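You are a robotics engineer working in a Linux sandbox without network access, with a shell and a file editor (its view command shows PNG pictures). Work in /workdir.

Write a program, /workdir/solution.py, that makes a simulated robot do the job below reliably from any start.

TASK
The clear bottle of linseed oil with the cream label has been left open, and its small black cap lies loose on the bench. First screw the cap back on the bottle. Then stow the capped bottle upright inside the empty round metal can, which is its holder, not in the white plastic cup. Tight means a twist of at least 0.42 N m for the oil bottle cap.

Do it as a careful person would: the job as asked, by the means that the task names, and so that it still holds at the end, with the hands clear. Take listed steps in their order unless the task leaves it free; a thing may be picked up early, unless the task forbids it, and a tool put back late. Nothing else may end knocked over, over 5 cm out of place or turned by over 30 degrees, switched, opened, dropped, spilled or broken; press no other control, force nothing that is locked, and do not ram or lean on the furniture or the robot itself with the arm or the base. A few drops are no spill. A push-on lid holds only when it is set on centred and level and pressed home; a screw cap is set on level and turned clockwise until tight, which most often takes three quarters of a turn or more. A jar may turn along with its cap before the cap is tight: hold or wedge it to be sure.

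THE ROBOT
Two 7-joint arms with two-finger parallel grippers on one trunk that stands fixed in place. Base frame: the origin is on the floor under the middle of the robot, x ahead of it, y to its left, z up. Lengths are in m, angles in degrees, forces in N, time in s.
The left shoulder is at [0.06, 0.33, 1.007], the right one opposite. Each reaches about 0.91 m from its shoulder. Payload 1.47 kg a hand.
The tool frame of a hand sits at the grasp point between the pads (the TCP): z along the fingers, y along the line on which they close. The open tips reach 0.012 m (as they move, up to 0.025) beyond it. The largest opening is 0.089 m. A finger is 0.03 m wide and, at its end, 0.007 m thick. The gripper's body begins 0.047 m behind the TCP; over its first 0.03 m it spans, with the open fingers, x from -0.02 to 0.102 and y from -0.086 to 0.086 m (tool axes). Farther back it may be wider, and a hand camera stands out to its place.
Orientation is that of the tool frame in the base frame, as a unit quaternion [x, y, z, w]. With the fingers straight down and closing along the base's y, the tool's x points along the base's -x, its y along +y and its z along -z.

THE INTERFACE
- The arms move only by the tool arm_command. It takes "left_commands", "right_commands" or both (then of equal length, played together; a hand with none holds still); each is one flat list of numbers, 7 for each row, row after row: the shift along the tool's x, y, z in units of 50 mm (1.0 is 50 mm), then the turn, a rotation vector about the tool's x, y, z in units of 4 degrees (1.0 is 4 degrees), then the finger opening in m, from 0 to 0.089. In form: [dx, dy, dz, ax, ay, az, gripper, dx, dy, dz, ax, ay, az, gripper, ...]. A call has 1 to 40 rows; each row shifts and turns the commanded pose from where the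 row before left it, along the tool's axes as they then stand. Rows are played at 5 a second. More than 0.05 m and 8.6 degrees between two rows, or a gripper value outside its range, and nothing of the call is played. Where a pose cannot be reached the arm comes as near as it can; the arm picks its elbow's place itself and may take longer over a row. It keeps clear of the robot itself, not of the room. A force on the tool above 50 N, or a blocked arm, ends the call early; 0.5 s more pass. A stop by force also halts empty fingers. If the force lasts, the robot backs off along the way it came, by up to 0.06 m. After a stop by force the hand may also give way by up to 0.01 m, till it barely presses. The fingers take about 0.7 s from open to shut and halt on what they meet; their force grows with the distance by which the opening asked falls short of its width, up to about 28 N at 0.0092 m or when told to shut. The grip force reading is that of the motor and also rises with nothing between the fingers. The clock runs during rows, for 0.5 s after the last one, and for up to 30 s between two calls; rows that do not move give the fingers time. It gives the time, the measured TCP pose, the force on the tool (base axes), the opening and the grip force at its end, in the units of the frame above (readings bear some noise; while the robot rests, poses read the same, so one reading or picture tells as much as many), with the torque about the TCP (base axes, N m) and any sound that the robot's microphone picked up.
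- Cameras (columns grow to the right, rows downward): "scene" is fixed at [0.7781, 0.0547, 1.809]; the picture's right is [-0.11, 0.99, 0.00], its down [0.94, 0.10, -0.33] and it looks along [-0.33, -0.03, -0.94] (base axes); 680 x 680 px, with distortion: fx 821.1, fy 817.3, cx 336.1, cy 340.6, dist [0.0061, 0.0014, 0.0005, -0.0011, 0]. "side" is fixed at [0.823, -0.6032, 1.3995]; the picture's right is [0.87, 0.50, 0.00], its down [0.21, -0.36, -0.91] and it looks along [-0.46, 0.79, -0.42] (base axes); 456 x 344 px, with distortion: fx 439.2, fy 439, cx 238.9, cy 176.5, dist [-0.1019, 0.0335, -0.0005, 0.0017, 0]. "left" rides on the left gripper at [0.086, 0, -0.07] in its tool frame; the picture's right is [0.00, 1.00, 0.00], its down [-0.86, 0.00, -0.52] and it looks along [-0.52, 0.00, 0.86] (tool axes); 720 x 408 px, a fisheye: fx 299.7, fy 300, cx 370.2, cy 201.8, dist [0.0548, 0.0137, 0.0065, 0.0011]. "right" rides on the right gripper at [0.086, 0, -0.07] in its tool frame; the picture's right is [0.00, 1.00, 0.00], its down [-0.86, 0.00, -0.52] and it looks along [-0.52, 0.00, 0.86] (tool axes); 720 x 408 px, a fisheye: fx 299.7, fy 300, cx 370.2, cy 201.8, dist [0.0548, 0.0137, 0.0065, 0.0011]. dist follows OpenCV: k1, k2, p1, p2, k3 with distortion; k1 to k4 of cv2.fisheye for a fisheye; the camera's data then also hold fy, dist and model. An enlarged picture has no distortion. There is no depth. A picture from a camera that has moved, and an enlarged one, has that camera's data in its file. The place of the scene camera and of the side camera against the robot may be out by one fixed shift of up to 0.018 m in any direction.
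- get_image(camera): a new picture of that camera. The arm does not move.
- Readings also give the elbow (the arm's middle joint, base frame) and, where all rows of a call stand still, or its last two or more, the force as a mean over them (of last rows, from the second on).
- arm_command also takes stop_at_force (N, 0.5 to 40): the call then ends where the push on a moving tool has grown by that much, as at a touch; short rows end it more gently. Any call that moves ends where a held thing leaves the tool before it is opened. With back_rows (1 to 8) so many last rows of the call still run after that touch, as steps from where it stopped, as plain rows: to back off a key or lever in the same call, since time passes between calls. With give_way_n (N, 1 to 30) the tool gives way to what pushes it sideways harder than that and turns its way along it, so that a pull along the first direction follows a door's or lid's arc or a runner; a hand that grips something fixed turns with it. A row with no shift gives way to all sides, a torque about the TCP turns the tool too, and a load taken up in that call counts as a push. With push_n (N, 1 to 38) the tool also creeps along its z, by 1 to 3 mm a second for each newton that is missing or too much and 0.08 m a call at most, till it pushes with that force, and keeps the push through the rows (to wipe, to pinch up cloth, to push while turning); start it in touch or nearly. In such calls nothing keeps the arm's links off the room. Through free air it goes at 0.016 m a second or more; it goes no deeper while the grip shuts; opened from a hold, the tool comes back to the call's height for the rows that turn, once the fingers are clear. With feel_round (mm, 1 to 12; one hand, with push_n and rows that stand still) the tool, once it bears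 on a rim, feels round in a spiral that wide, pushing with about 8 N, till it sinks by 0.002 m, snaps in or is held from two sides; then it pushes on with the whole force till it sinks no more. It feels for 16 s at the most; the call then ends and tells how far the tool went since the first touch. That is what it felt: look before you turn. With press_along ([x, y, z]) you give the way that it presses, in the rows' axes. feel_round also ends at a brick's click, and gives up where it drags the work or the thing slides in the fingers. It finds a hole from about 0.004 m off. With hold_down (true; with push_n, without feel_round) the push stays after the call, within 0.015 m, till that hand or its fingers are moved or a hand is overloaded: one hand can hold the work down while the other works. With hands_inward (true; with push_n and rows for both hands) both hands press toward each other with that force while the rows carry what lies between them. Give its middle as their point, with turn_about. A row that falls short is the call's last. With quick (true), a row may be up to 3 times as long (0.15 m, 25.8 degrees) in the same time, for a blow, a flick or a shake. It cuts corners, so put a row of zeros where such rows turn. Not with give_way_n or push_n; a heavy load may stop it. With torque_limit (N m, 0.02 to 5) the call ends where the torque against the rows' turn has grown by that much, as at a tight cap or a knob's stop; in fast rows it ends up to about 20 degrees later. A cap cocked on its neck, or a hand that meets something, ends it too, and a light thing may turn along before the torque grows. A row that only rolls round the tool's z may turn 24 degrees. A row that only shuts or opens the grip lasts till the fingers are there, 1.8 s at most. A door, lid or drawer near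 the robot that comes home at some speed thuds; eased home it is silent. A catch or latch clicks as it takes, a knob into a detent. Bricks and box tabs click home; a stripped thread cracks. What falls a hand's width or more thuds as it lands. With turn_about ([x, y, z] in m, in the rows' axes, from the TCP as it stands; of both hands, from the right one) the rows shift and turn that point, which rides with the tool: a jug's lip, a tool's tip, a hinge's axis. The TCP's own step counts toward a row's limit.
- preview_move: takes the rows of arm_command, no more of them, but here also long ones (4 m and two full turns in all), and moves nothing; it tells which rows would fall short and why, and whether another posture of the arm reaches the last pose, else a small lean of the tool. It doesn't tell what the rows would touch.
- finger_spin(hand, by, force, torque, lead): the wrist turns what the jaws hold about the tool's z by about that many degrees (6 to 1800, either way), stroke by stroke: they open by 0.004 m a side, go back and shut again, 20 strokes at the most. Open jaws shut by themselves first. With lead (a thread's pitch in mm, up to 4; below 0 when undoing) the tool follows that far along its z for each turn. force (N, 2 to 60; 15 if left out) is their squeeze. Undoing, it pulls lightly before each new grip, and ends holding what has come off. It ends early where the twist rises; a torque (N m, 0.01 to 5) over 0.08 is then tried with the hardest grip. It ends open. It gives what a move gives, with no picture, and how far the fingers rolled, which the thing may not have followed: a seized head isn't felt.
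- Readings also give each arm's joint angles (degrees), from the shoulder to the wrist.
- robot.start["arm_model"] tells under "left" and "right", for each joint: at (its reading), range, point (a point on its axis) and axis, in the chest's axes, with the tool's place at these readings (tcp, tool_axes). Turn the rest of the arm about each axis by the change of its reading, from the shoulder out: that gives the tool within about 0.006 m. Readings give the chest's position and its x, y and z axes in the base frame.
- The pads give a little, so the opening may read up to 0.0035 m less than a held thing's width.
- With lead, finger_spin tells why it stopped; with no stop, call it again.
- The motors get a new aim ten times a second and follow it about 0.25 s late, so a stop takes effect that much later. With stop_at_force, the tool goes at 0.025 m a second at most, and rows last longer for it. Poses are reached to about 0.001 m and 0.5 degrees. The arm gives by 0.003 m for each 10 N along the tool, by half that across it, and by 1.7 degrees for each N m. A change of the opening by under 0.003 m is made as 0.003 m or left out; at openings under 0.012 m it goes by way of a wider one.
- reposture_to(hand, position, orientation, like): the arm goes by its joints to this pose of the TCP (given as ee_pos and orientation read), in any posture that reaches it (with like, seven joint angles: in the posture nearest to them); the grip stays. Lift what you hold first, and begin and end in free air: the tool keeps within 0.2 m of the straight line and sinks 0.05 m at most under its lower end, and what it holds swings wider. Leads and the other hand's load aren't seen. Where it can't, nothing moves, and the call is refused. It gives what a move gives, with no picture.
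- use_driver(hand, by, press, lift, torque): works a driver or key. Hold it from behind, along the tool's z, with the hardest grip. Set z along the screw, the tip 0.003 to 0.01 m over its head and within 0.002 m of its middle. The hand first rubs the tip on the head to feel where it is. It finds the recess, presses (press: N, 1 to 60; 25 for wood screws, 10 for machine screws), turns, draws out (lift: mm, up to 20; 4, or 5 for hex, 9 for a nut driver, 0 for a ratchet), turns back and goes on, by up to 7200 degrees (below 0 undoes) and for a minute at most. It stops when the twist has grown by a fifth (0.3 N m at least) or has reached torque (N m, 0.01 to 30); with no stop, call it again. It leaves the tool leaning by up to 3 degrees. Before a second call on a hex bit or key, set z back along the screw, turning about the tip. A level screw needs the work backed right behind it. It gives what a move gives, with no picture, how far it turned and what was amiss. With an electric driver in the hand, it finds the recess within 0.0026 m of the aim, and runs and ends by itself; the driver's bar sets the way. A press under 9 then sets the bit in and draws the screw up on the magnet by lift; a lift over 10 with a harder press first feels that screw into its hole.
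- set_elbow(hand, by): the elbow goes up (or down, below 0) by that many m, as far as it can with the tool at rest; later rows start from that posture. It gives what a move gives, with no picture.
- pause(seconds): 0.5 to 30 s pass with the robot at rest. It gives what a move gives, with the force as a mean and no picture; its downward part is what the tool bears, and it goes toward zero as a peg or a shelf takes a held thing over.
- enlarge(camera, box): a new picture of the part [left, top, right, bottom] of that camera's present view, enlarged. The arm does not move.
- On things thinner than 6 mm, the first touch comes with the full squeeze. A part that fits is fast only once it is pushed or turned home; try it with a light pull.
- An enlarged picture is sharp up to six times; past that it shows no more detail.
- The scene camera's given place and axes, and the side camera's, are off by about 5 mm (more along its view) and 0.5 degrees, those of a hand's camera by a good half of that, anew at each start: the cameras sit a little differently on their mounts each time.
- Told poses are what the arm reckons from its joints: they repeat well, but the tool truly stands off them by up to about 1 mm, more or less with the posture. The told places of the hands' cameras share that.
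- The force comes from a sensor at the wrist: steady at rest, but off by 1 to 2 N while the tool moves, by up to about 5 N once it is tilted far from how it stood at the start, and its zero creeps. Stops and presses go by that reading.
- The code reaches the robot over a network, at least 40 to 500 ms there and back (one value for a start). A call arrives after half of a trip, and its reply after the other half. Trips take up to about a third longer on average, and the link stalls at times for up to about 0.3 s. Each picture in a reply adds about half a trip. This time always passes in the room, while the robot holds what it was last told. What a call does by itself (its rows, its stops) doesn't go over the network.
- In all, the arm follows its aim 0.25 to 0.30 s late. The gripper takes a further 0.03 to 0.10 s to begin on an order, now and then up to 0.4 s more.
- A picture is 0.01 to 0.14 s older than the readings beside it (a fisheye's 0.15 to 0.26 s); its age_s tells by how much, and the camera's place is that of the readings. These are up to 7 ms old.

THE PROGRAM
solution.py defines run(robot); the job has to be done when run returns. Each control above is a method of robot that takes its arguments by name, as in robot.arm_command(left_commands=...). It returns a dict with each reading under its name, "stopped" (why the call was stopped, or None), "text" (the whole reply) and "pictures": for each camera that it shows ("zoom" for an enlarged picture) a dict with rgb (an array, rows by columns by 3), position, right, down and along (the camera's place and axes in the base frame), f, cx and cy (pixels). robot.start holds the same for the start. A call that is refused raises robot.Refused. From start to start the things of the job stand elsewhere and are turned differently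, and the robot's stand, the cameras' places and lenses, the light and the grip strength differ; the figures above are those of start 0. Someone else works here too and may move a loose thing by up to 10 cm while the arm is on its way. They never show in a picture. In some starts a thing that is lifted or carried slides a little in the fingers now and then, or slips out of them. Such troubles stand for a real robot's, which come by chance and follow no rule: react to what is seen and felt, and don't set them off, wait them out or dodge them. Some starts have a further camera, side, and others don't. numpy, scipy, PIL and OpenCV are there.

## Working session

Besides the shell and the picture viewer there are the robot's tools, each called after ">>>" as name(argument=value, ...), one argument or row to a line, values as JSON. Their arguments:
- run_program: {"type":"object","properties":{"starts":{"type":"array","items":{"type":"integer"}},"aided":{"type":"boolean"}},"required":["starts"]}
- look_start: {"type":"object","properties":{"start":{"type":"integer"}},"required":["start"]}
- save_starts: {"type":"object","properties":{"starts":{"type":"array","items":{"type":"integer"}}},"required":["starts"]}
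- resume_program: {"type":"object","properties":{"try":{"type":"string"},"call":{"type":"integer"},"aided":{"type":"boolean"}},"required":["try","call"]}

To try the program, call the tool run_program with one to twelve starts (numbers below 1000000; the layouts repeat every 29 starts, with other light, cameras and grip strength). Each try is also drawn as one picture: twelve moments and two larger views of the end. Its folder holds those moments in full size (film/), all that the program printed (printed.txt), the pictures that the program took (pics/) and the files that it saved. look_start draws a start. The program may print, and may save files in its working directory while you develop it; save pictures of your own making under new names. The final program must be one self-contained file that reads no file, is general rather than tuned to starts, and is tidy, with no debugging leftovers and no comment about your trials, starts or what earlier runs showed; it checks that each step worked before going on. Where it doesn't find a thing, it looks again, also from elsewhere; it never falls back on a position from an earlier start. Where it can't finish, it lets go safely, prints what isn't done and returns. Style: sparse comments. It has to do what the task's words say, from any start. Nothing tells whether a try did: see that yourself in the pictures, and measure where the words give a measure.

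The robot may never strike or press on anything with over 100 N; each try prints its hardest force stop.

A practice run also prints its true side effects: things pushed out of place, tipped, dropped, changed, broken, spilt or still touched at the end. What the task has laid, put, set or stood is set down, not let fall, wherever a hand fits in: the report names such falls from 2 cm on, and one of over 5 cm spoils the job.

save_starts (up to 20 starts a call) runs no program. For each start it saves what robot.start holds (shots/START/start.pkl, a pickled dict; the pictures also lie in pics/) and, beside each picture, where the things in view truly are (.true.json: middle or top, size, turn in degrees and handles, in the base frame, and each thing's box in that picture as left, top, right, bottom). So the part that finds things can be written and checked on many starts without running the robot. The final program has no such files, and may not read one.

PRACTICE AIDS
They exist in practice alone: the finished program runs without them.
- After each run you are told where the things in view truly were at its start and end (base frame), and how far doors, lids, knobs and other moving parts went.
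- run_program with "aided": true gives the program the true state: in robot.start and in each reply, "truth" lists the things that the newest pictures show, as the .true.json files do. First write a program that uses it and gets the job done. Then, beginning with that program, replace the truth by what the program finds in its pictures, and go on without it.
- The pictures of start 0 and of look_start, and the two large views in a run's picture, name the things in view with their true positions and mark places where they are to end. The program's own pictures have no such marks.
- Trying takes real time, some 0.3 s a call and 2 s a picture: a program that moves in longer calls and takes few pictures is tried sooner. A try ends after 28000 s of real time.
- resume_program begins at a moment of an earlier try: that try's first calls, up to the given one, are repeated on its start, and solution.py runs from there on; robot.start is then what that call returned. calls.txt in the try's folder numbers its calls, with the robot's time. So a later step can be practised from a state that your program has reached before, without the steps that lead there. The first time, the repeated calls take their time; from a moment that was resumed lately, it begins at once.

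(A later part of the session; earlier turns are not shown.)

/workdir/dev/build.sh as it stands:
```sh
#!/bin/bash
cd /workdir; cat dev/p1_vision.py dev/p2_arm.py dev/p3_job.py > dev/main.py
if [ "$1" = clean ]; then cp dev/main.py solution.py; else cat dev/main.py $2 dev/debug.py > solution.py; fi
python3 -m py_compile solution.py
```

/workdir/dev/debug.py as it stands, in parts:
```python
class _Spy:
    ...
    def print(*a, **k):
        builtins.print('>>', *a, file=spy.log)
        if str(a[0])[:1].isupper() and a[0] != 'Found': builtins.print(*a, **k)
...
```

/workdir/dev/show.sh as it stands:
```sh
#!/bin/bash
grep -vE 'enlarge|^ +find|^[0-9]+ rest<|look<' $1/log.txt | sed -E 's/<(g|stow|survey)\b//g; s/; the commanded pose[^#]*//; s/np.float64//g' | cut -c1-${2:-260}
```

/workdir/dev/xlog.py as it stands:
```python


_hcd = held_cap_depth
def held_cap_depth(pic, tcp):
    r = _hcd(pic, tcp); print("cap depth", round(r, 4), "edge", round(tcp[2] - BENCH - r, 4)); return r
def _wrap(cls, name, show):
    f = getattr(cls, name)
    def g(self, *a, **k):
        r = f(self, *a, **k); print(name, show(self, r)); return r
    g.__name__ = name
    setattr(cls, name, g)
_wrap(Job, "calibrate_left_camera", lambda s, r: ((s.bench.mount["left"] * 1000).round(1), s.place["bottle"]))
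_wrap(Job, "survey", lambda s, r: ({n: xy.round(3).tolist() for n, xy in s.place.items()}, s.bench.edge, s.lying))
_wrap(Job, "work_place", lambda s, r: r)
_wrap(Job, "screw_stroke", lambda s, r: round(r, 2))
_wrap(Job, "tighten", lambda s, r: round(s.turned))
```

>>> run_program(
  starts=[323,329,330,331,332,333,334,337,338,348,349,350],
  aided=true,
)

```text
start 323: the program ran to its end; ended at 205 s after 139 calls; force stops 0; side effects: none; picture: runs/046_start323/film.png
truly, at the start (base frame, m): linseed oil bottle middle [0.776, 0.147, 0.964], turned 5.0 degrees; quench can middle [0.522, -0.245, 0.925], turned 112.0 degrees; vice screw bar middle [0.408, 0.62, 0.926], turned to 0.0 degrees (shut 0.0, open 200.0); vice jaw middle [0.483, 0.62, 0.95], slid to -0.0 (shut 0.0, open 0.08)
truly, at the end (base frame, m): linseed oil bottle middle [0.523, -0.247, 0.968], turned -71.0 degrees; quench can middle [0.522, -0.245, 0.925], turned 112.0 degrees; oil bottle cap middle [0.523, -0.247, 1.048], turned -108.0 degrees; vice jaw middle [0.483, 0.62, 0.95], slid to -0.0 (shut 0.0, open 0.08); vice screw bar middle [0.408, 0.62, 0.926], turned to 0.0 degrees (shut 0.0, open 200.0); cordless drill middle [0.772, -0.496, 0.991], turned -120.0 degrees
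truly, parts that move: vice screw bar turns from 0 (shut) to 200 (open) degrees: 0 at the start, 0 to 0 on the way, 0 at the end; vice jaw slides from 0 (shut) to 80 (open) mm: -0 at the start, -0 to -0 on the way, -0 at the end; left side bench drawer slides from 0 (shut) to 385 (open) mm: 0 at the start, 0 to 0 on the way, 0 at the end
Done: the cap is tight and the bottle stands in the can.

start 329: the program ran to its end; ended at 193 s after 136 calls; force stops 0; side effects: none; picture: runs/046_start329/film.png
truly, at the start (base frame, m): linseed oil bottle middle [0.717, 0.189, 0.964], turned -53.0 degrees; quench can middle [0.582, -0.247, 0.925], turned -46.0 degrees; oil bottle cap middle [0.55, 0.25, 0.888], turned -180.0 degrees
truly, at the end (base frame, m): linseed oil bottle middle [0.581, -0.247, 0.968], turned -138.0 degrees; quench can middle [0.582, -0.247, 0.925], turned -46.0 degrees; oil bottle cap middle [0.581, -0.247, 1.048], turned -104.0 degrees; cordless drill middle [0.722, -0.446, 0.991], turned -120.0 degrees; vice jaw middle [0.433, 0.67, 0.95], slid to -0.0 (shut 0.0, open 0.08); vice screw bar middle [0.358, 0.67, 0.926], turned to 0.0 degrees (shut 0.0, open 200.0)
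truly, parts that move: vice jaw slides from 0 (shut) to 80 (open) mm: -0 at the start, -0 to -0 on the way, -0 at the end; vice screw bar turns from 0 (shut) to 200 (open) degrees: 0 at the start, 0 to 0 on the way, 0 at the end
Done: the cap is tight and the bottle stands in the can.

start 330: the program ran to its end; ended at 251 s after 131 calls; force stops 0; side effects: none; picture: runs/046_start330/film.png
truly, at the start (base frame, m): linseed oil bottle middle [0.595, 0.048, 0.964], turned 73.0 degrees; quench can middle [0.507, -0.448, 0.925], turned 36.0 degrees; oil bottle cap middle [0.55, 0.15, 0.888], turned 180.0 degrees
truly, at the end (base frame, m): linseed oil bottle middle [0.506, -0.448, 0.968], turned -13.0 degrees; quench can middle [0.507, -0.448, 0.925], turned 36.0 degrees; oil bottle cap middle [0.506, -0.448, 1.048], turned -138.0 degrees; vice jaw middle [0.433, 0.57, 0.95], slid to -0.0 (shut 0.0, open 0.08); vice screw bar middle [0.358, 0.57, 0.926], turned to 0.0 degrees (shut 0.0, open 200.0); cordless drill middle [0.722, -0.546, 0.991], turned -120.0 degrees; mixing cup middle [0.63, -0.1, 0.918], turned 180.0 degrees
truly, parts that move: vice jaw slides from 0 (shut) to 80 (open) mm: -0 at the start, -0 to -0 on the way, -0 at the end; vice screw bar turns from 0 (shut) to 200 (open) degrees: 0 at the start, 0 to 0 on the way, 0 at the end; left side bench drawer slides from 0 (shut) to 385 (open) mm: 0 at the start, 0 to 0 on the way, 0 at the end
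Done: the cap is tight and the bottle stands in the can.

start 331: the program ran to its end; ended at 241 s after 136 calls; force stops 0; side effects: none; picture: runs/046_start331/film.png
truly, at the start (base frame, m): linseed oil bottle middle [0.694, 0.097, 0.964], turned -52.0 degrees; quench can middle [0.54, -0.21, 0.925], turned -136.0 degrees; mixing cup middle [0.63, 0.0, 0.918], turned 180.0 degrees
truly, at the end (base frame, m): linseed oil bottle middle [0.54, -0.208, 0.968], turned 173.0 degrees; quench can middle [0.54, -0.21, 0.925], turned -136.0 degrees; oil bottle cap middle [0.54, -0.208, 1.048], turned -145.0 degrees; cordless drill middle [0.722, -0.446, 0.991], turned -120.0 degrees; vice jaw middle [0.433, 0.67, 0.95], slid to -0.0 (shut 0.0, open 0.08); vice screw bar middle [0.358, 0.67, 0.926], turned to 0.0 degrees (shut 0.0, open 200.0)
truly, parts that move: vice jaw slides from 0 (shut) to 80 (open) mm: -0 at the start, -0 to -0 on the way, -0 at the end; vice screw bar turns from 0 (shut) to 200 (open) degrees: 0 at the start, 0 to 0 on the way, 0 at the end
Done: the cap is tight and the bottle stands in the can.

start 332: the program ran to its end; ended at 199 s after 135 calls; force stops 0; side effects: none; picture: runs/046_start332/film.png
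truly, at the start (base frame, m): linseed oil bottle middle [0.743, 0.102, 0.964], turned 68.0 degrees; quench can middle [0.599, -0.411, 0.925], turned -15.0 degrees; vice jaw middle [0.483, 0.62, 0.95], slid to -0.0 (shut 0.0, open 0.08); vice screw bar middle [0.408, 0.62, 0.926], turned to 0.0 degrees (shut 0.0, open 200.0)
truly, at the end (base frame, m): linseed oil bottle middle [0.599, -0.412, 0.968], turned 3.0 degrees; quench can middle [0.599, -0.411, 0.925], turned -15.0 degrees; oil bottle cap middle [0.599, -0.412, 1.048], turned -104.0 degrees; vice jaw middle [0.483, 0.62, 0.95], slid to -0.0 (shut 0.0, open 0.08); vice screw bar middle [0.408, 0.62, 0.926], turned to 0.0 degrees (shut 0.0, open 200.0); cordless drill middle [0.772, -0.496, 0.991], turned -120.0 degrees
truly, parts that move: vice jaw slides from 0 (shut) to 80 (open) mm: -0 at the start, -0 to -0 on the way, -0 at the end; vice screw bar turns from 0 (shut) to 200 (open) degrees: 0 at the start, 0 to 0 on the way, 0 at the end; left side bench drawer slides from 0 (shut) to 385 (open) mm: 0 at the start, 0 to 0 on the way, 0 at the end
Done: the cap is tight and the bottle stands in the can.

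start 333: the program ran to its end; ended at 342 s after 220 calls; force stops 0; side effects: none; picture: runs/046_start333/film.png
truly, at the start (base frame, m): linseed oil bottle middle [0.602, 0.008, 0.964], turned 115.0 degrees; quench can middle [0.516, -0.316, 0.925], turned 4.0 degrees; oil bottle cap middle [0.55, 0.15, 0.888], turned -180.0 degrees
truly, at the end (base frame, m): linseed oil bottle middle [0.516, -0.314, 0.968], turned 134.0 degrees; quench can middle [0.516, -0.316, 0.925], turned 4.0 degrees; oil bottle cap middle [0.516, -0.314, 1.048], turned -22.0 degrees; vice jaw middle [0.433, 0.57, 0.95], slid to -0.0 (shut 0.0, open 0.08); vice screw bar middle [0.358, 0.57, 0.926], turned to 0.0 degrees (shut 0.0, open 200.0); cordless drill middle [0.722, -0.546, 0.991], turned -120.0 degrees; mixing cup middle [0.63, -0.1, 0.918], turned -180.0 degrees
truly, parts that move: vice jaw slides from 0 (shut) to 80 (open) mm: -0 at the start, -0 to -0 on the way, -0 at the end; vice screw bar turns from 0 (shut) to 200 (open) degrees: 0 at the start, 0 to 0 on the way, 0 at the end
Setback: stopped in row 7 (right hand): the held thing left the tool; the commanded pose is now the measured one
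Setback: stopped in row 5 (right hand): the held thing left the tool; the commanded pose is now the measured one
Done: the cap is tight and the bottle stands in the can.

start 334: the program ran to its end; ended at 188 s after 126 calls; force stops 0; side effects: none; picture: runs/046_start334/film.png
truly, at the start (base frame, m): linseed oil bottle middle [0.627, 0.017, 0.964], turned 44.0 degrees; quench can middle [0.489, -0.343, 0.925], turned 7.0 degrees; oil bottle cap middle [0.55, 0.15, 0.888], turned 180.0 degrees; mixing cup middle [0.63, -0.1, 0.918], turned 180.0 degrees
truly, at the end (base frame, m): linseed oil bottle middle [0.487, -0.342, 0.968], turned -38.0 degrees; quench can middle [0.489, -0.343, 0.925], turned 7.0 degrees; oil bottle cap middle [0.487, -0.342, 1.048], turned -136.0 degrees; vice jaw middle [0.433, 0.57, 0.95], slid to -0.0 (shut 0.0, open 0.08); vice screw bar middle [0.358, 0.57, 0.926], turned to 0.0 degrees (shut 0.0, open 200.0); cordless drill middle [0.722, -0.546, 0.991], turned -120.0 degrees; mixing cup middle [0.63, -0.1, 0.918], turned 180.0 degrees
truly, parts that move: vice jaw slides from 0 (shut) to 80 (open) mm: -0 at the start, -0 to -0 on the way, -0 at the end; vice screw bar turns from 0 (shut) to 200 (open) degrees: 0 at the start, 0 to 0 on the way, 0 at the end; left side bench drawer slides from 0 (shut) to 385 (open) mm: 0 at the start, 0 to 0 on the way, 0 at the end
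Done: the cap is tight and the bottle stands in the can.

start 337: the program ran to its end; ended at 169 s after 115 calls; force stops 0; side effects: none; picture: runs/046_start337/film.png
truly, at the start (base frame, m): linseed oil bottle middle [0.694, 0.075, 0.964], turned -46.0 degrees; quench can middle [0.493, -0.06, 0.925], turned 78.0 degrees; oil bottle cap middle [0.55, 0.2, 0.888], turned 180.0 degrees; mixing cup middle [0.63, -0.05, 0.918], turned 180.0 degrees
truly, at the end (base frame, m): linseed oil bottle middle [0.492, -0.062, 0.968], turned -113.0 degrees; quench can middle [0.493, -0.06, 0.925], turned 78.0 degrees; oil bottle cap middle [0.492, -0.062, 1.048], turned -82.0 degrees; vice jaw middle [0.433, 0.62, 0.95], slid to -0.0 (shut 0.0, open 0.08); cordless drill middle [0.722, -0.496, 0.991], turned -120.0 degrees; vice screw bar middle [0.358, 0.62, 0.926], turned to 0.0 degrees (shut 0.0, open 200.0)
truly, parts that move: vice jaw slides from 0 (shut) to 80 (open) mm: -0 at the start, -0 to -0 on the way, -0 at the end; vice screw bar turns from 0 (shut) to 200 (open) degrees: 0 at the start, 0 to 0 on the way, 0 at the end; left side bench drawer slides from 0 (shut) to 385 (open) mm: 0 at the start, 0 to 0 on the way, 0 at the end; right side bench drawer slides from 0 (shut) to 385 (open) mm: 0 at the start, 0 to 0 on the way, 0 at the end
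Done: the cap is tight and the bottle stands in the can.

start 338: the program ran to its end; ended at 200 s after 139 calls; force stops 0; side effects: none; picture: runs/046_start338/film.png
truly, at the start (base frame, m): linseed oil bottle middle [0.806, 0.163, 0.964], turned 102.0 degrees; quench can middle [0.722, -0.169, 0.925], turned 88.0 degrees; vice screw bar middle [0.408, 0.67, 0.926], turned to 0.0 degrees (shut 0.0, open 200.0); vice jaw middle [0.483, 0.67, 0.95], slid to -0.0 (shut 0.0, open 0.08)
truly, at the end (base frame, m): linseed oil bottle middle [0.722, -0.166, 0.968], turned 64.0 degrees; quench can middle [0.722, -0.169, 0.925], turned 88.0 degrees; oil bottle cap middle [0.722, -0.166, 1.048], turned -74.0 degrees; cordless drill middle [0.772, -0.446, 0.991], turned -120.0 degrees; vice jaw middle [0.483, 0.67, 0.95], slid to -0.0 (shut 0.0, open 0.08); vice screw bar middle [0.408, 0.67, 0.926], turned to 0.0 degrees (shut 0.0, open 200.0)
truly, parts that move: vice screw bar turns from 0 (shut) to 200 (open) degrees: 0 at the start, 0 to 0 on the way, 0 at the end; vice jaw slides from 0 (shut) to 80 (open) mm: -0 at the start, -0 to -0 on the way, -0 at the end; left side bench drawer slides from 0 (shut) to 385 (open) mm: 0 at the start, 0 to 0 on the way, 0 at the end; right side bench drawer slides from 0 (shut) to 385 (open) mm: 0 at the start, 0 to 0 on the way, 0 at the end
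Done: the cap is tight and the bottle stands in the can.

start 348: the program ran to its end; ended at 208 s after 141 calls; force stops 0; side effects: none; picture: runs/046_start348/film.png
truly, at the start (base frame, m): linseed oil bottle middle [0.692, 0.105, 0.964], turned -152.0 degrees; quench can middle [0.532, -0.164, 0.925], turned 55.0 degrees; mixing cup middle [0.68, 0.0, 0.918], turned 180.0 degrees
truly, at the end (base frame, m): linseed oil bottle middle [0.535, -0.164, 0.968], turned 109.0 degrees; quench can middle [0.532, -0.164, 0.925], turned 55.0 degrees; oil bottle cap middle [0.535, -0.164, 1.048], turned 179.0 degrees; vice jaw middle [0.483, 0.67, 0.95], slid to -0.0 (shut 0.0, open 0.08); cordless drill middle [0.772, -0.446, 0.991], turned -120.0 degrees; vice screw bar middle [0.408, 0.67, 0.926], turned to 0.0 degrees (shut 0.0, open 200.0)
truly, parts that move: vice jaw slides from 0 (shut) to 80 (open) mm: -0 at the start, -0 to -0 on the way, -0 at the end; vice screw bar turns from 0 (shut) to 200 (open) degrees: 0 at the start, 0 to 0 on the way, 0 at the end; left side bench drawer slides from 0 (shut) to 385 (open) mm: 0 at the start, 0 to 0 on the way, 0 at the end; right side bench drawer slides from 0 (shut) to 385 (open) mm: 0 at the start, 0 to 0 on the way, 0 at the end
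Done: the cap is tight and the bottle stands in the can.

start 349: the program ran to its end; ended at 258 s after 144 calls; force stops 0; side effects: none; picture: runs/046_start349/film.png
truly, at the start (base frame, m): linseed oil bottle middle [0.793, 0.023, 0.964], turned -132.0 degrees; quench can middle [0.561, -0.036, 0.925], turned -119.0 degrees; oil bottle cap middle [0.6, 0.15, 0.888], turned 180.0 degrees
truly, at the end (base frame, m): linseed oil bottle middle [0.561, -0.036, 0.968], turned -156.0 degrees; quench can middle [0.561, -0.036, 0.925], turned -119.0 degrees; vice jaw middle [0.483, 0.57, 0.95], slid to -0.0 (shut 0.0, open 0.08); oil bottle cap middle [0.561, -0.036, 1.048], turned -151.0 degrees; vice screw bar middle [0.408, 0.57, 0.926], turned to 0.0 degrees (shut 0.0, open 200.0)
truly, parts that move: vice jaw slides from 0 (shut) to 80 (open) mm: -0 at the start, -0 to -0 on the way, -0 at the end; vice screw bar turns from 0 (shut) to 200 (open) degrees: 0 at the start, 0 to 0 on the way, 0 at the end; left side bench drawer slides from 0 (shut) to 385 (open) mm: 0 at the start, 0 to 0 on the way, 0 at the end
Done: the cap is tight and the bottle stands in the can.

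start 350: the program ran to its end; ended at 184 s after 114 calls; force stops 0; side effects: none; picture: runs/046_start350/film.png
truly, at the start (base frame, m): linseed oil bottle middle [0.72, 0.071, 0.964], turned -157.0 degrees; quench can middle [0.493, -0.062, 0.925], turned 32.0 degrees; oil bottle cap middle [0.55, 0.2, 0.888], turned 180.0 degrees
truly, at the end (base frame, m): linseed oil bottle middle [0.493, -0.064, 0.968], turned 132.0 degrees; quench can middle [0.493, -0.062, 0.925], turned 32.0 degrees; oil bottle cap middle [0.493, -0.064, 1.048], turned -84.0 degrees; vice jaw middle [0.433, 0.62, 0.95], slid to -0.0 (shut 0.0, open 0.08); cordless drill middle [0.722, -0.496, 0.991], turned -120.0 degrees; vice screw bar middle [0.358, 0.62, 0.926], turned to 0.0 degrees (shut 0.0, open 200.0)
truly, parts that move: vice jaw slides from 0 (shut) to 80 (open) mm: -0 at the start, -0 to -0 on the way, -0 at the end; vice screw bar turns from 0 (shut) to 200 (open) degrees: 0 at the start, 0 to 0 on the way, 0 at the end; left side bench drawer slides from 0 (shut) to 385 (open) mm: 0 at the start, 0 to 0 on the way, 0 at the end; right side bench drawer slides from 0 (shut) to 385 (open) mm: 0 at the start, 0 to 0 on the way, 0 at the end
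Done: the cap is tight and the bottle stands in the can.
```

```bash
cd /workdir; cp solution.py dev/sol_dbg_v4.py; for p in p1_vision p2_arm p3_job; do cp dev/$p.py dev/${p}_v4.py; done; dev/show.sh runs/046_start333 200 | grep -E 'screw_stroke|Setback|stand_bottle|survey|thud' | head -50; tail -2 runs/046_start333/calls.txt
cat > solution.py <<'E'
def run(robot):
    def twist(r): return round((r["left_moment"][2] - r["right_moment"][2]) / 2, 2)
    def angle():
        t = {x["name"]: x["yaw"] for c in ("left", "right") for x in robot.get_image(camera=c)["truth"]}
        return (t["oil bottle cap"] - t["linseed oil bottle"]) % 360
    print("angle tight", angle(), "twist", twist(robot.pause(seconds=0.5)))
    zero = twist(robot.arm_command(left_commands=[0, 0, 0, 0, 0, 0, 0.05] * 3))
    print("open", zero, angle())
    robot.arm_command(left_commands=[0, 0, 0, 0, 0, 0, 0.0] * 3)
    print([round(twist(robot.arm_command(left_commands=[0, 0, 0, 0, 0, -0.15, 0] + [0] * 7)) - zero, 2) for _ in range(25)], angle())
E
```

```text
>> survey ({'can': [0.515, -0.321], 'cup': [0.628, -0.1], 'bottle': [0.599, 0.009], 'cap': [0.544, 0.152]}, (0.4240000000000001), {})
73 screw_stroke<tighten  t123.6 l [0.5205,-0.0146,1.0624] F[-0.5,-2.8,3.4] w0.0333 g27.5 q[35,20,2,75,0,85,-90]  #bottle[0.521,-0.013,0.964]^1 #cap[0.522,-0.013,1.044]^1
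74 screw_stroke<tighten  t125.0 l [0.52,-0.0151,1.0622] F[0.5,0.1,0.1] w0.0333 g27.7 q[34,20,4,75,0,85,-102] stopped in row 4 (left hand): the torque grew by the amount asked#bottle[0.521,-0.014,0.964
75 screw_stroke<tighten  t126.2 l [0.5202,-0.0147,1.0623] F[0.5,-0.7,-0.1] w0.0333 g28.0 q[34,20,4,75,0,85,-104] 
76 screw_stroke<tighten  t127.3 l [0.5203,-0.0148,1.0622] F[-0.2,-0.4,-0.3] w0.0333 g27.8 q[33,20,4,75,-1,85,-107] 
77 screw_stroke<tighten  t128.5 l [0.5203,-0.0148,1.0622] F[-0.1,-0.3,-0.4] w0.0333 g28.3 q[33,21,5,75,-1,85,-110] 
78 screw_stroke<tighten  t129.7 l [0.5204,-0.0149,1.0622] F[0.1,-0.2,-0.3] w0.0326 g27.8 q[33,21,5,75,-1,85,-113] 
>> screw_stroke 0.66
119 move  t188.1 r [0.534,-0.1849,1.111] F[0.0,0.1,-0.3] w0.0197 g2.8 q[37,10,10,107,108,-67,-70] heard: thud,thud | stopped in row 7 (right hand): the held thing left the tool#bottle[0.653,-0.183,0.9
>> Setback: stopped in row 7 (right hand): the held thing left the tool
>> survey ({'can': [0.515, -0.321], 'cup': [0.628, -0.1], 'bottle': [0.672, -0.215]}, (0.4240000000000001), {'bottle': (9.0)})
143 travel<pick_lying<stand_bottle_up  t219.2 r [0.6467,-0.2199,1.1175] F[0.1,0.3,1.6] w0.0887 g0.4 q[3,31,14,50,-7,100,5] 
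144 move<travel<pick_lying<stand_bottle_up  t221.9 r [0.6809,-0.2129,0.9893] F[0.4,0.3,0.0] w0.0887 g0.1 q[2,34,13,67,-7,80,6] 
145 move<pick_lying<stand_bottle_up  t225.9 r [0.6814,-0.2127,0.9111] F[0.5,0.3,0.0] w0.0887 g0.1 q[2,36,12,77,-8,68,6] 
146 set_grip<clasp<pick_lying<stand_bottle_up  t227.4 r [0.6813,-0.2125,0.9113] F[0.2,0.3,0.2] w0.0649 g0.0 q[2,36,12,77,-8,68,6] 
147 set_grip<clasp<pick_lying<stand_bottle_up  t229.3 r [0.6812,-0.2126,0.9113] F[-0.1,0.3,0.0] w0.0575 g27.6 q[2,36,12,77,-8,68,6]  #bottle[0.659,-0.217,0.909]^90 #cap[0.737,-0.204,0.909]^90
148 move<carry<stand_bottle_up  t232.6 r [0.6818,-0.2131,1.0211] F[0.3,0.4,-2.2] w0.0575 g27.2 q[3,35,12,60,-7,86,5]  #bottle[0.659,-0.217,1.016]^86 #cap[0.737,-0.205,1.022]^86
149 move<carry<stand_bottle_up  t235.1 r [0.6468,-0.3193,1.021] F[0.4,0.3,-2.3] w0.0575 g27.7 q[-8,23,12,78,-5,79,-15]  #bottle[0.625,-0.327,1.017]^86 #cap[0.7,-0.301,1.022]^86
150 move<carry<stand_bottle_up  t237.6 r [0.6118,-0.4244,1.0216] F[0.1,0.3,-2.1] w0.0575 g27.3 q[-18,16,10,87,-3,76,-38]  #bottle[0.592,-0.436,1.017]^86 #cap[0.66,-0.397,1.023]^86
151 lower<touch_down<carry<stand_bottle_up  t243.9 r [0.612,-0.4243,0.9196] F[0.5,0.3,-1.9] w0.0575 g27.2 q[-18,20,9,100,-4,61,-37] stopped in row 28 (right hand): the force on the tool changed by as 
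152 set_grip<let_go<tip_up<stand_bottle_up  t245.5 r [0.6122,-0.4241,0.9197] F[0.4,0.2,0.0] w0.0887 g0.1 q[-18,20,9,100,-4,61,-37]  #bottle[0.593,-0.435,0.91]^90 #cap[0.662,-0.395,0.91]^90
153 move<tip_up<stand_bottle_up  t247.4 r [0.6032,-0.43,0.9185] F[0.1,0.4,-0.2] w0.0887 g0.1 q[-6,41,5,66,-18,98,-30] 
154 move<tip_up<stand_bottle_up  t248.7 r [0.6034,-0.4301,0.912] F[0.2,0.4,-0.3] w0.0887 g0.2 q[-6,42,5,67,-18,98,-30] 
155 set_grip<clasp<tip_up<stand_bottle_up  t250.1 r [0.6033,-0.4301,0.9119] F[0.3,0.7,-0.1] w0.0649 g0.0 q[-6,42,5,67,-18,98,-30] 
156 set_grip<clasp<tip_up<stand_bottle_up  t252.0 r [0.6033,-0.43,0.912] F[0.2,0.6,-0.1] w0.0575 g27.7 q[-6,42,5,67,-18,98,-30]  #bottle[0.593,-0.436,0.909]^90 #cap[0.662,-0.396,0.909]^90
157 move<tip_up<stand_bottle_up  t254.2 r [0.6038,-0.4306,0.9351] F[0.3,0.2,-1.9] w0.0575 g27.7 q[-10,31,6,78,-14,87,-31]  #bottle[0.594,-0.436,0.93]^80 #cap[0.662,-0.397,0.943]^80
158 move<tip_up<stand_bottle_up  t255.5 r [0.6039,-0.4299,0.9631] F[0.5,0.2,-2.1] w0.0575 g27.4 q[-18,16,9,97,-2,66,-39]  #bottle[0.596,-0.435,0.955]^61 #cap[0.656,-0.4,0.994]^61
159 move<tip_up<stand_bottle_up  t257.3 r [0.6035,-0.4299,0.9882] F[0.1,0.1,-2.1] w0.0575 g27.8 q[-26,2,10,119,33,42,-68]  #bottle[0.6,-0.432,0.976]^31 #cap[0.635,-0.412,1.045]^31
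160 move<tip_up<stand_bottle_up  t259.2 r [0.6041,-0.4309,0.9867] F[0.5,0.0,1.6] w0.0575 g26.8 q[-30,0,7,129,86,43,-118]  #bottle[0.6,-0.432,0.964]^0 #cap[0.6,-0.432,1.044]^0
161 lower<touch_down<tip_up<stand_bottle_up  t260.7 r [0.6041,-0.4309,0.9867] F[0.6,0.0,0.9] w0.0575 g27.1 q[-30,0,7,129,86,43,-118] stopped in row 4 (right hand): the force on the tool changed by as 
162 set_grip<let_go<tip_up<stand_bottle_up  t262.3 r [0.6041,-0.4309,0.9868] F[0.0,0.1,-0.4] w0.0887 g0.1 q[-30,0,7,129,86,43,-118] 
163 move<withdraw<park<stand_bottle_up  t263.9 r [0.566,-0.4518,1.011] F[0.2,0.3,-0.2] w0.0887 g0.0 q[-32,-6,4,133,81,49,-114] 
164 move<withdraw<park<stand_bottle_up  t265.6 r [0.566,-0.4523,1.1149] F[0.1,0.3,-0.6] w0.0887 g0.1 q[-33,-14,3,126,69,54,-97] 
165 park<stand_bottle_up  t267.7 r [0.4192,-0.3304,1.2109] F[0.0,0.5,0.1] w0.0887 g0.1 q[-37,-48,9,130,46,74,-63] 
166 park<stand_bottle_up  t269.5 r [0.4196,-0.3305,1.2099] F[0.3,0.7,0.1] w0.0887 g0.1 q[-48,-62,22,135,45,65,-35] 
167 untwist<park<stand_bottle_up  t272.2 r [0.4193,-0.3303,1.211] F[0.3,0.5,-0.3] w0.0887 g0.2 q[0,-53,0,138,0,50,0] 
>> Setback: stopped in row 5 (right hand): the held thing left the tool
>> survey ({'can': [0.515, -0.321], 'cup': [0.628, -0.1], 'bottle': [0.603, -0.438]}, (0.4240000000000001), {})
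218 340.9 s pause
219 342.1 s pause
```

>>> resume_program(
  try="046_start333",
  call=78,
  aided=true,
)

```text
start 333: the program ran to its end; ended at 165 s after 34 calls; force stops 0; side effects: oil bottle is still touched; oil bottle/cap is still touched; picture: runs/047_start333/film.png
truly, at the start (base frame, m): linseed oil bottle middle [0.602, 0.008, 0.964], turned 115.0 degrees; quench can middle [0.516, -0.316, 0.925], turned 4.0 degrees; oil bottle cap middle [0.55, 0.15, 0.888], turned -180.0 degrees
truly, at the end (base frame, m): linseed oil bottle middle [0.521, -0.013, 0.964], turned 108.0 degrees; quench can middle [0.516, -0.316, 0.925], turned 4.0 degrees; oil bottle cap middle [0.521, -0.013, 1.044], turned -34.0 degrees; mixing cup middle [0.63, -0.1, 0.918], turned -180.0 degrees; rubber mallet middle [0.91, -0.1, 0.909], turned -90.0 degrees
truly, parts that move: vice jaw slides from 0 (shut) to 80 (open) mm: -0 at the start, -0 to -0 on the way, -0 at the end; vice screw bar turns from 0 (shut) to 200 (open) degrees: 0 at the start, 0 to 0 on the way, 0 at the end
angle tight 203.0 twist 0.67
open 0.01 203.0
[-0.11, -0.16, -0.34, -0.47, -0.62, -0.65, -0.63, -0.6, -0.58, -0.56, -0.54, -0.54, -0.48, -0.47, -0.44, -0.42, -0.41, -0.37, -0.36, -0.35, -0.31, -0.29, -0.28, -0.26, -0.23] 218.0
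```

```bash
cd /workdir; dev/build.sh dbg dev/xlog.py
```

```text
(no output)
```

>>> run_program(
  starts=[351,352,353,354,355,356,357,359,363,364,365,366],
  aided=true,
)

```text
start 351: the program ran to its end; ended at 210 s after 134 calls; force stops 0; side effects: none; picture: runs/048_start351/film.png
truly, at the start (base frame, m): linseed oil bottle middle [0.774, 0.171, 0.964], turned -15.0 degrees; quench can middle [0.651, -0.257, 0.925], turned -21.0 degrees; mixing cup middle [0.63, -0.05, 0.918], turned -180.0 degrees; oil bottle cap middle [0.55, 0.2, 0.888], turned -180.0 degrees
truly, at the end (base frame, m): linseed oil bottle middle [0.653, -0.257, 0.968], turned -72.0 degrees; quench can middle [0.651, -0.257, 0.925], turned -21.0 degrees; oil bottle cap middle [0.653, -0.257, 1.048], turned -85.0 degrees; vice jaw middle [0.433, 0.62, 0.95], slid to -0.0 (shut 0.0, open 0.08); cordless drill middle [0.722, -0.496, 0.991], turned -120.0 degrees; vice screw bar middle [0.358, 0.62, 0.926], turned to 0.0 degrees (shut 0.0, open 200.0)
truly, parts that move: vice jaw slides from 0 (shut) to 80 (open) mm: -0 at the start, -0 to -0 on the way, -0 at the end; vice screw bar turns from 0 (shut) to 200 (open) degrees: 0 at the start, 0 to 0 on the way, 0 at the end
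Done: the cap is tight and the bottle stands in the can.

start 352: the program ran to its end; ended at 277 s after 177 calls; force stops 0; side effects: none; picture: runs/048_start352/film.png
truly, at the start (base frame, m): linseed oil bottle middle [0.776, 0.147, 0.964], turned 5.0 degrees; quench can middle [0.522, -0.245, 0.925], turned 112.0 degrees; vice screw bar middle [0.408, 0.62, 0.926], turned to 0.0 degrees (shut 0.0, open 200.0); vice jaw middle [0.483, 0.62, 0.95], slid to -0.0 (shut 0.0, open 0.08)
truly, at the end (base frame, m): linseed oil bottle middle [0.523, -0.243, 0.968], turned -70.0 degrees; quench can middle [0.522, -0.245, 0.925], turned 112.0 degrees; oil bottle cap middle [0.523, -0.243, 1.048], turned -106.0 degrees; vice jaw middle [0.483, 0.62, 0.95], slid to -0.0 (shut 0.0, open 0.08); vice screw bar middle [0.408, 0.62, 0.926], turned to 0.0 degrees (shut 0.0, open 200.0); cordless drill middle [0.772, -0.496, 0.991], turned -120.0 degrees
truly, parts that move: vice screw bar turns from 0 (shut) to 200 (open) degrees: 0 at the start, 0 to 0 on the way, 0 at the end; vice jaw slides from 0 (shut) to 80 (open) mm: -0 at the start, -0 to -0 on the way, -0 at the end
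Done: the cap is tight and the bottle stands in the can.

start 353: the program ran to its end; ended at 265 s after 134 calls; force stops 0; side effects: none; picture: runs/048_start353/film.png
truly, at the start (base frame, m): linseed oil bottle middle [0.677, 0.184, 0.964], turned 100.0 degrees; quench can middle [0.498, -0.286, 0.925], turned 28.0 degrees; vice screw bar middle [0.358, 0.62, 0.926], turned to 0.0 degrees (shut 0.0, open 200.0); vice jaw middle [0.433, 0.62, 0.95], slid to -0.0 (shut 0.0, open 0.08); mixing cup middle [0.63, -0.05, 0.918], turned -180.0 degrees
truly, at the end (base frame, m): linseed oil bottle middle [0.499, -0.285, 0.968], turned -20.0 degrees; quench can middle [0.498, -0.286, 0.925], turned 28.0 degrees; oil bottle cap middle [0.499, -0.285, 1.048], turned -148.0 degrees; vice jaw middle [0.433, 0.62, 0.95], slid to -0.0 (shut 0.0, open 0.08); cordless drill middle [0.722, -0.496, 0.991], turned -120.0 degrees; vice screw bar middle [0.358, 0.62, 0.926], turned to 0.0 degrees (shut 0.0, open 200.0)
truly, parts that move: vice screw bar turns from 0 (shut) to 200 (open) degrees: 0 at the start, 0 to 0 on the way, 0 at the end; vice jaw slides from 0 (shut) to 80 (open) mm: -0 at the start, -0 to -0 on the way, -0 at the end; left side bench drawer slides from 0 (shut) to 385 (open) mm: 0 at the start, 0 to 0 on the way, 0 at the end
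Done: the cap is tight and the bottle stands in the can.

start 354: the program ran to its end; ended at 203 s after 136 calls; force stops 0; side effects: none; picture: runs/048_start354/film.png
truly, at the start (base frame, m): linseed oil bottle middle [0.61, 0.112, 0.964], turned -13.0 degrees; quench can middle [0.512, -0.332, 0.925], turned 31.0 degrees
truly, at the end (base frame, m): linseed oil bottle middle [0.512, -0.332, 0.968], turned -113.0 degrees; quench can middle [0.512, -0.332, 0.925], turned 31.0 degrees; oil bottle cap middle [0.512, -0.332, 1.048], turned -138.0 degrees; vice jaw middle [0.433, 0.62, 0.95], slid to -0.0 (shut 0.0, open 0.08); cordless drill middle [0.722, -0.496, 0.991], turned -120.0 degrees; vice screw bar middle [0.358, 0.62, 0.926], turned to 0.0 degrees (shut 0.0, open 200.0)
truly, parts that move: vice jaw slides from 0 (shut) to 80 (open) mm: -0 at the start, -0 to -0 on the way, -0 at the end; vice screw bar turns from 0 (shut) to 200 (open) degrees: 0 at the start, 0 to 0 on the way, 0 at the end
Done: the cap is tight and the bottle stands in the can.

start 355: the program ran to its end; ended at 182 s after 125 calls; force stops 0; side effects: none; picture: runs/048_start355/film.png
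truly, at the start (base frame, m): linseed oil bottle middle [0.706, 0.043, 0.964], turned 126.0 degrees; quench can middle [0.757, -0.247, 0.925], turned -62.0 degrees; oil bottle cap middle [0.55, 0.2, 0.888], turned -180.0 degrees; mixing cup middle [0.63, -0.05, 0.918], turned -180.0 degrees
truly, at the end (base frame, m): linseed oil bottle middle [0.756, -0.247, 0.968], turned 125.0 degrees; quench can middle [0.757, -0.247, 0.925], turned -62.0 degrees; oil bottle cap middle [0.756, -0.247, 1.048], turned -53.0 degrees; vice jaw middle [0.433, 0.62, 0.95], slid to -0.0 (shut 0.0, open 0.08); cordless drill middle [0.722, -0.496, 0.991], turned -120.0 degrees; vice screw bar middle [0.358, 0.62, 0.926], turned to 0.0 degrees (shut 0.0, open 200.0)
truly, parts that move: vice jaw slides from 0 (shut) to 80 (open) mm: -0 at the start, -0 to -0 on the way, -0 at the end; vice screw bar turns from 0 (shut) to 200 (open) degrees: 0 at the start, 0 to 0 on the way, 0 at the end
Done: the cap is tight and the bottle stands in the can.

start 356: the program ran to its end; ended at 356 s after 247 calls; force stops 0; side effects: none; picture: runs/048_start356/film.png
truly, at the start (base frame, m): linseed oil bottle middle [0.723, 0.221, 0.964], turned -62.0 degrees; quench can middle [0.571, -0.312, 0.925], turned 84.0 degrees; vice jaw middle [0.433, 0.67, 0.95], slid to -0.0 (shut 0.0, open 0.08); vice screw bar middle [0.358, 0.67, 0.926], turned to 0.0 degrees (shut 0.0, open 200.0); mixing cup middle [0.63, 0.0, 0.918], turned 180.0 degrees
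truly, at the end (base frame, m): linseed oil bottle middle [0.574, -0.315, 0.968], turned -153.0 degrees; quench can middle [0.571, -0.312, 0.925], turned 84.0 degrees; oil bottle cap middle [0.574, -0.315, 1.048], turned -112.0 degrees; cordless drill middle [0.722, -0.446, 0.991], turned -120.0 degrees; vice jaw middle [0.433, 0.67, 0.95], slid to -0.0 (shut 0.0, open 0.08); vice screw bar middle [0.358, 0.67, 0.926], turned to 0.0 degrees (shut 0.0, open 200.0)
truly, parts that move: vice jaw slides from 0 (shut) to 80 (open) mm: -0 at the start, -0 to -0 on the way, -0 at the end; vice screw bar turns from 0 (shut) to 200 (open) degrees: 0 at the start, 0 to 0 on the way, 0 at the end
Setback: the cap has slid in the fingers
Setback: stopped in row 8 (left hand): the held thing left the tool; the commanded pose is now the measured one
Done: the cap is tight and the bottle stands in the can.

start 357: the program ran to its end; ended at 223 s after 134 calls; force stops 0; side effects: none; picture: runs/048_start357/film.png
truly, at the start (base frame, m): linseed oil bottle middle [0.643, 0.055, 0.964], turned -134.0 degrees; quench can middle [0.641, -0.256, 0.925], turned -53.0 degrees; mixing cup middle [0.63, -0.05, 0.918], turned -180.0 degrees
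truly, at the end (base frame, m): linseed oil bottle middle [0.64, -0.255, 0.968], turned -153.0 degrees; quench can middle [0.641, -0.256, 0.925], turned -54.0 degrees; oil bottle cap middle [0.64, -0.255, 1.048], turned -86.0 degrees; vice jaw middle [0.433, 0.62, 0.95], slid to -0.0 (shut 0.0, open 0.08); cordless drill middle [0.722, -0.496, 0.991], turned -120.0 degrees; vice screw bar middle [0.358, 0.62, 0.926], turned to 0.0 degrees (shut 0.0, open 200.0)
truly, parts that move: vice jaw slides from 0 (shut) to 80 (open) mm: -0 at the start, -0 to -0 on the way, -0 at the end; vice screw bar turns from 0 (shut) to 200 (open) degrees: 0 at the start, 0 to 0 on the way, 0 at the end
Done: the cap is tight and the bottle stands in the can.

start 359: the program ran to its end; ended at 233 s after 134 calls; force stops 0; side effects: none; picture: runs/048_start359/film.png
truly, at the start (base frame, m): linseed oil bottle middle [0.595, 0.048, 0.964], turned 73.0 degrees; quench can middle [0.507, -0.448, 0.925], turned 36.0 degrees; vice jaw middle [0.433, 0.57, 0.95], slid to -0.0 (shut 0.0, open 0.08); vice screw bar middle [0.358, 0.57, 0.926], turned to 0.0 degrees (shut 0.0, open 200.0); mixing cup middle [0.63, -0.1, 0.918], turned 180.0 degrees
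truly, at the end (base frame, m): linseed oil bottle middle [0.508, -0.448, 0.968], turned -13.0 degrees; quench can middle [0.507, -0.448, 0.925], turned 36.0 degrees; oil bottle cap middle [0.508, -0.448, 1.048], turned -138.0 degrees; vice jaw middle [0.433, 0.57, 0.95], slid to -0.0 (shut 0.0, open 0.08); vice screw bar middle [0.358, 0.57, 0.926], turned to 0.0 degrees (shut 0.0, open 200.0); cordless drill middle [0.722, -0.546, 0.991], turned -120.0 degrees; mixing cup middle [0.63, -0.1, 0.918], turned 180.0 degrees
truly, parts that move: vice jaw slides from 0 (shut) to 80 (open) mm: -0 at the start, -0 to -0 on the way, -0 at the end; vice screw bar turns from 0 (shut) to 200 (open) degrees: 0 at the start, 0 to 0 on the way, 0 at the end; left side bench drawer slides from 0 (shut) to 385 (open) mm: 0 at the start, 0 to 0 on the way, 0 at the end; right side bench drawer slides from 0 (shut) to 385 (open) mm: 0 at the start, 0 to 0 on the way, 0 at the end
Done: the cap is tight and the bottle stands in the can.

start 363: the program ran to its end; ended at 210 s after 131 calls; force stops 0; side effects: none; picture: runs/048_start363/film.png
truly, at the start (base frame, m): linseed oil bottle middle [0.627, 0.017, 0.964], turned 44.0 degrees; quench can middle [0.489, -0.343, 0.925], turned 7.0 degrees; oil bottle cap middle [0.55, 0.15, 0.888], turned 180.0 degrees
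truly, at the end (base frame, m): linseed oil bottle middle [0.489, -0.343, 0.968], turned -51.0 degrees; quench can middle [0.489, -0.343, 0.925], turned 7.0 degrees; oil bottle cap middle [0.489, -0.343, 1.048], turned -144.0 degrees; vice jaw middle [0.433, 0.57, 0.95], slid to -0.0 (shut 0.0, open 0.08); vice screw bar middle [0.358, 0.57, 0.926], turned to 0.0 degrees (shut 0.0, open 200.0); cordless drill middle [0.722, -0.546, 0.991], turned -120.0 degrees; mixing cup middle [0.63, -0.1, 0.918], turned 180.0 degrees
truly, parts that move: vice jaw slides from 0 (shut) to 80 (open) mm: -0 at the start, -0 to -0 on the way, -0 at the end; vice screw bar turns from 0 (shut) to 200 (open) degrees: 0 at the start, 0 to 0 on the way, 0 at the end
Done: the cap is tight and the bottle stands in the can.

start 364: the program ran to its end; ended at 439 s after 282 calls; force stops 0; side effects: none; picture: runs/048_start364/film.png
truly, at the start (base frame, m): linseed oil bottle middle [0.658, 0.164, 0.964], turned -171.0 degrees; quench can middle [0.57, -0.403, 0.925], turned -82.0 degrees
truly, at the end (base frame, m): linseed oil bottle middle [0.573, -0.401, 0.968], turned 146.0 degrees; quench can middle [0.57, -0.403, 0.925], turned -82.0 degrees; oil bottle cap middle [0.573, -0.401, 1.048], turned -88.0 degrees; vice jaw middle [0.433, 0.62, 0.95], slid to -0.0 (shut 0.0, open 0.08); cordless drill middle [0.722, -0.496, 0.991], turned -120.0 degrees; vice screw bar middle [0.358, 0.62, 0.926], turned to 0.0 degrees (shut 0.0, open 200.0)
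truly, parts that move: vice jaw slides from 0 (shut) to 80 (open) mm: -0 at the start, -0 to -0 on the way, -0 at the end; vice screw bar turns from 0 (shut) to 200 (open) degrees: 0 at the start, 0 to 0 on the way, 0 at the end; left side bench drawer slides from 0 (shut) to 385 (open) mm: 0 at the start, 0 to 0 on the way, 0 at the end
Setback: stopped in row 5 (right hand): the held thing left the tool; the commanded pose is now the measured one
Setback: stopped in row 5 (right hand): the held thing left the tool; the commanded pose is now the measured one
Done: the cap is tight and the bottle stands in the can.

start 365: the program ran to its end; ended at 190 s after 136 calls; force stops 0; side effects: none; picture: runs/048_start365/film.png
truly, at the start (base frame, m): linseed oil bottle middle [0.667, 0.095, 0.964], turned 177.0 degrees; quench can middle [0.825, -0.275, 0.925], turned -103.0 degrees
truly, at the end (base frame, m): linseed oil bottle middle [0.825, -0.275, 0.968], turned 139.0 degrees; quench can middle [0.825, -0.275, 0.925], turned -103.0 degrees; vice jaw middle [0.483, 0.62, 0.95], slid to -0.0 (shut 0.0, open 0.08); vice screw bar middle [0.408, 0.62, 0.926], turned to 0.0 degrees (shut 0.0, open 200.0); oil bottle cap middle [0.825, -0.275, 1.048], turned -73.0 degrees; cordless drill middle [0.772, -0.496, 0.991], turned -120.0 degrees
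truly, parts that move: vice jaw slides from 0 (shut) to 80 (open) mm: -0 at the start, -0 to -0 on the way, -0 at the end; vice screw bar turns from 0 (shut) to 200 (open) degrees: 0 at the start, 0 to 0 on the way, 0 at the end; left side bench drawer slides from 0 (shut) to 385 (open) mm: 0 at the start, 0 to 0 on the way, 0 at the end
Done: the cap is tight and the bottle stands in the can.

start 366: the program ran to its end; ended at 177 s after 112 calls; force stops 0; side effects: none; picture: runs/048_start366/film.png
truly, at the start (base frame, m): linseed oil bottle middle [0.694, 0.075, 0.964], turned -46.0 degrees; quench can middle [0.493, -0.06, 0.925], turned 78.0 degrees; oil bottle cap middle [0.55, 0.2, 0.888], turned -180.0 degrees; mixing cup middle [0.63, -0.05, 0.918], turned -180.0 degrees
truly, at the end (base frame, m): linseed oil bottle middle [0.495, -0.061, 0.968], turned -122.0 degrees; quench can middle [0.493, -0.06, 0.925], turned 78.0 degrees; oil bottle cap middle [0.495, -0.061, 1.048], turned -97.0 degrees; vice jaw middle [0.433, 0.62, 0.95], slid to -0.0 (shut 0.0, open 0.08); cordless drill middle [0.722, -0.496, 0.991], turned -120.0 degrees; vice screw bar middle [0.358, 0.62, 0.926], turned to 0.0 degrees (shut 0.0, open 200.0)
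truly, parts that move: vice jaw slides from 0 (shut) to 80 (open) mm: -0 at the start, -0 to -0 on the way, -0 at the end; vice screw bar turns from 0 (shut) to 200 (open) degrees: 0 at the start, 0 to 0 on the way, 0 at the end
Done: the cap is tight and the bottle stands in the can.
```

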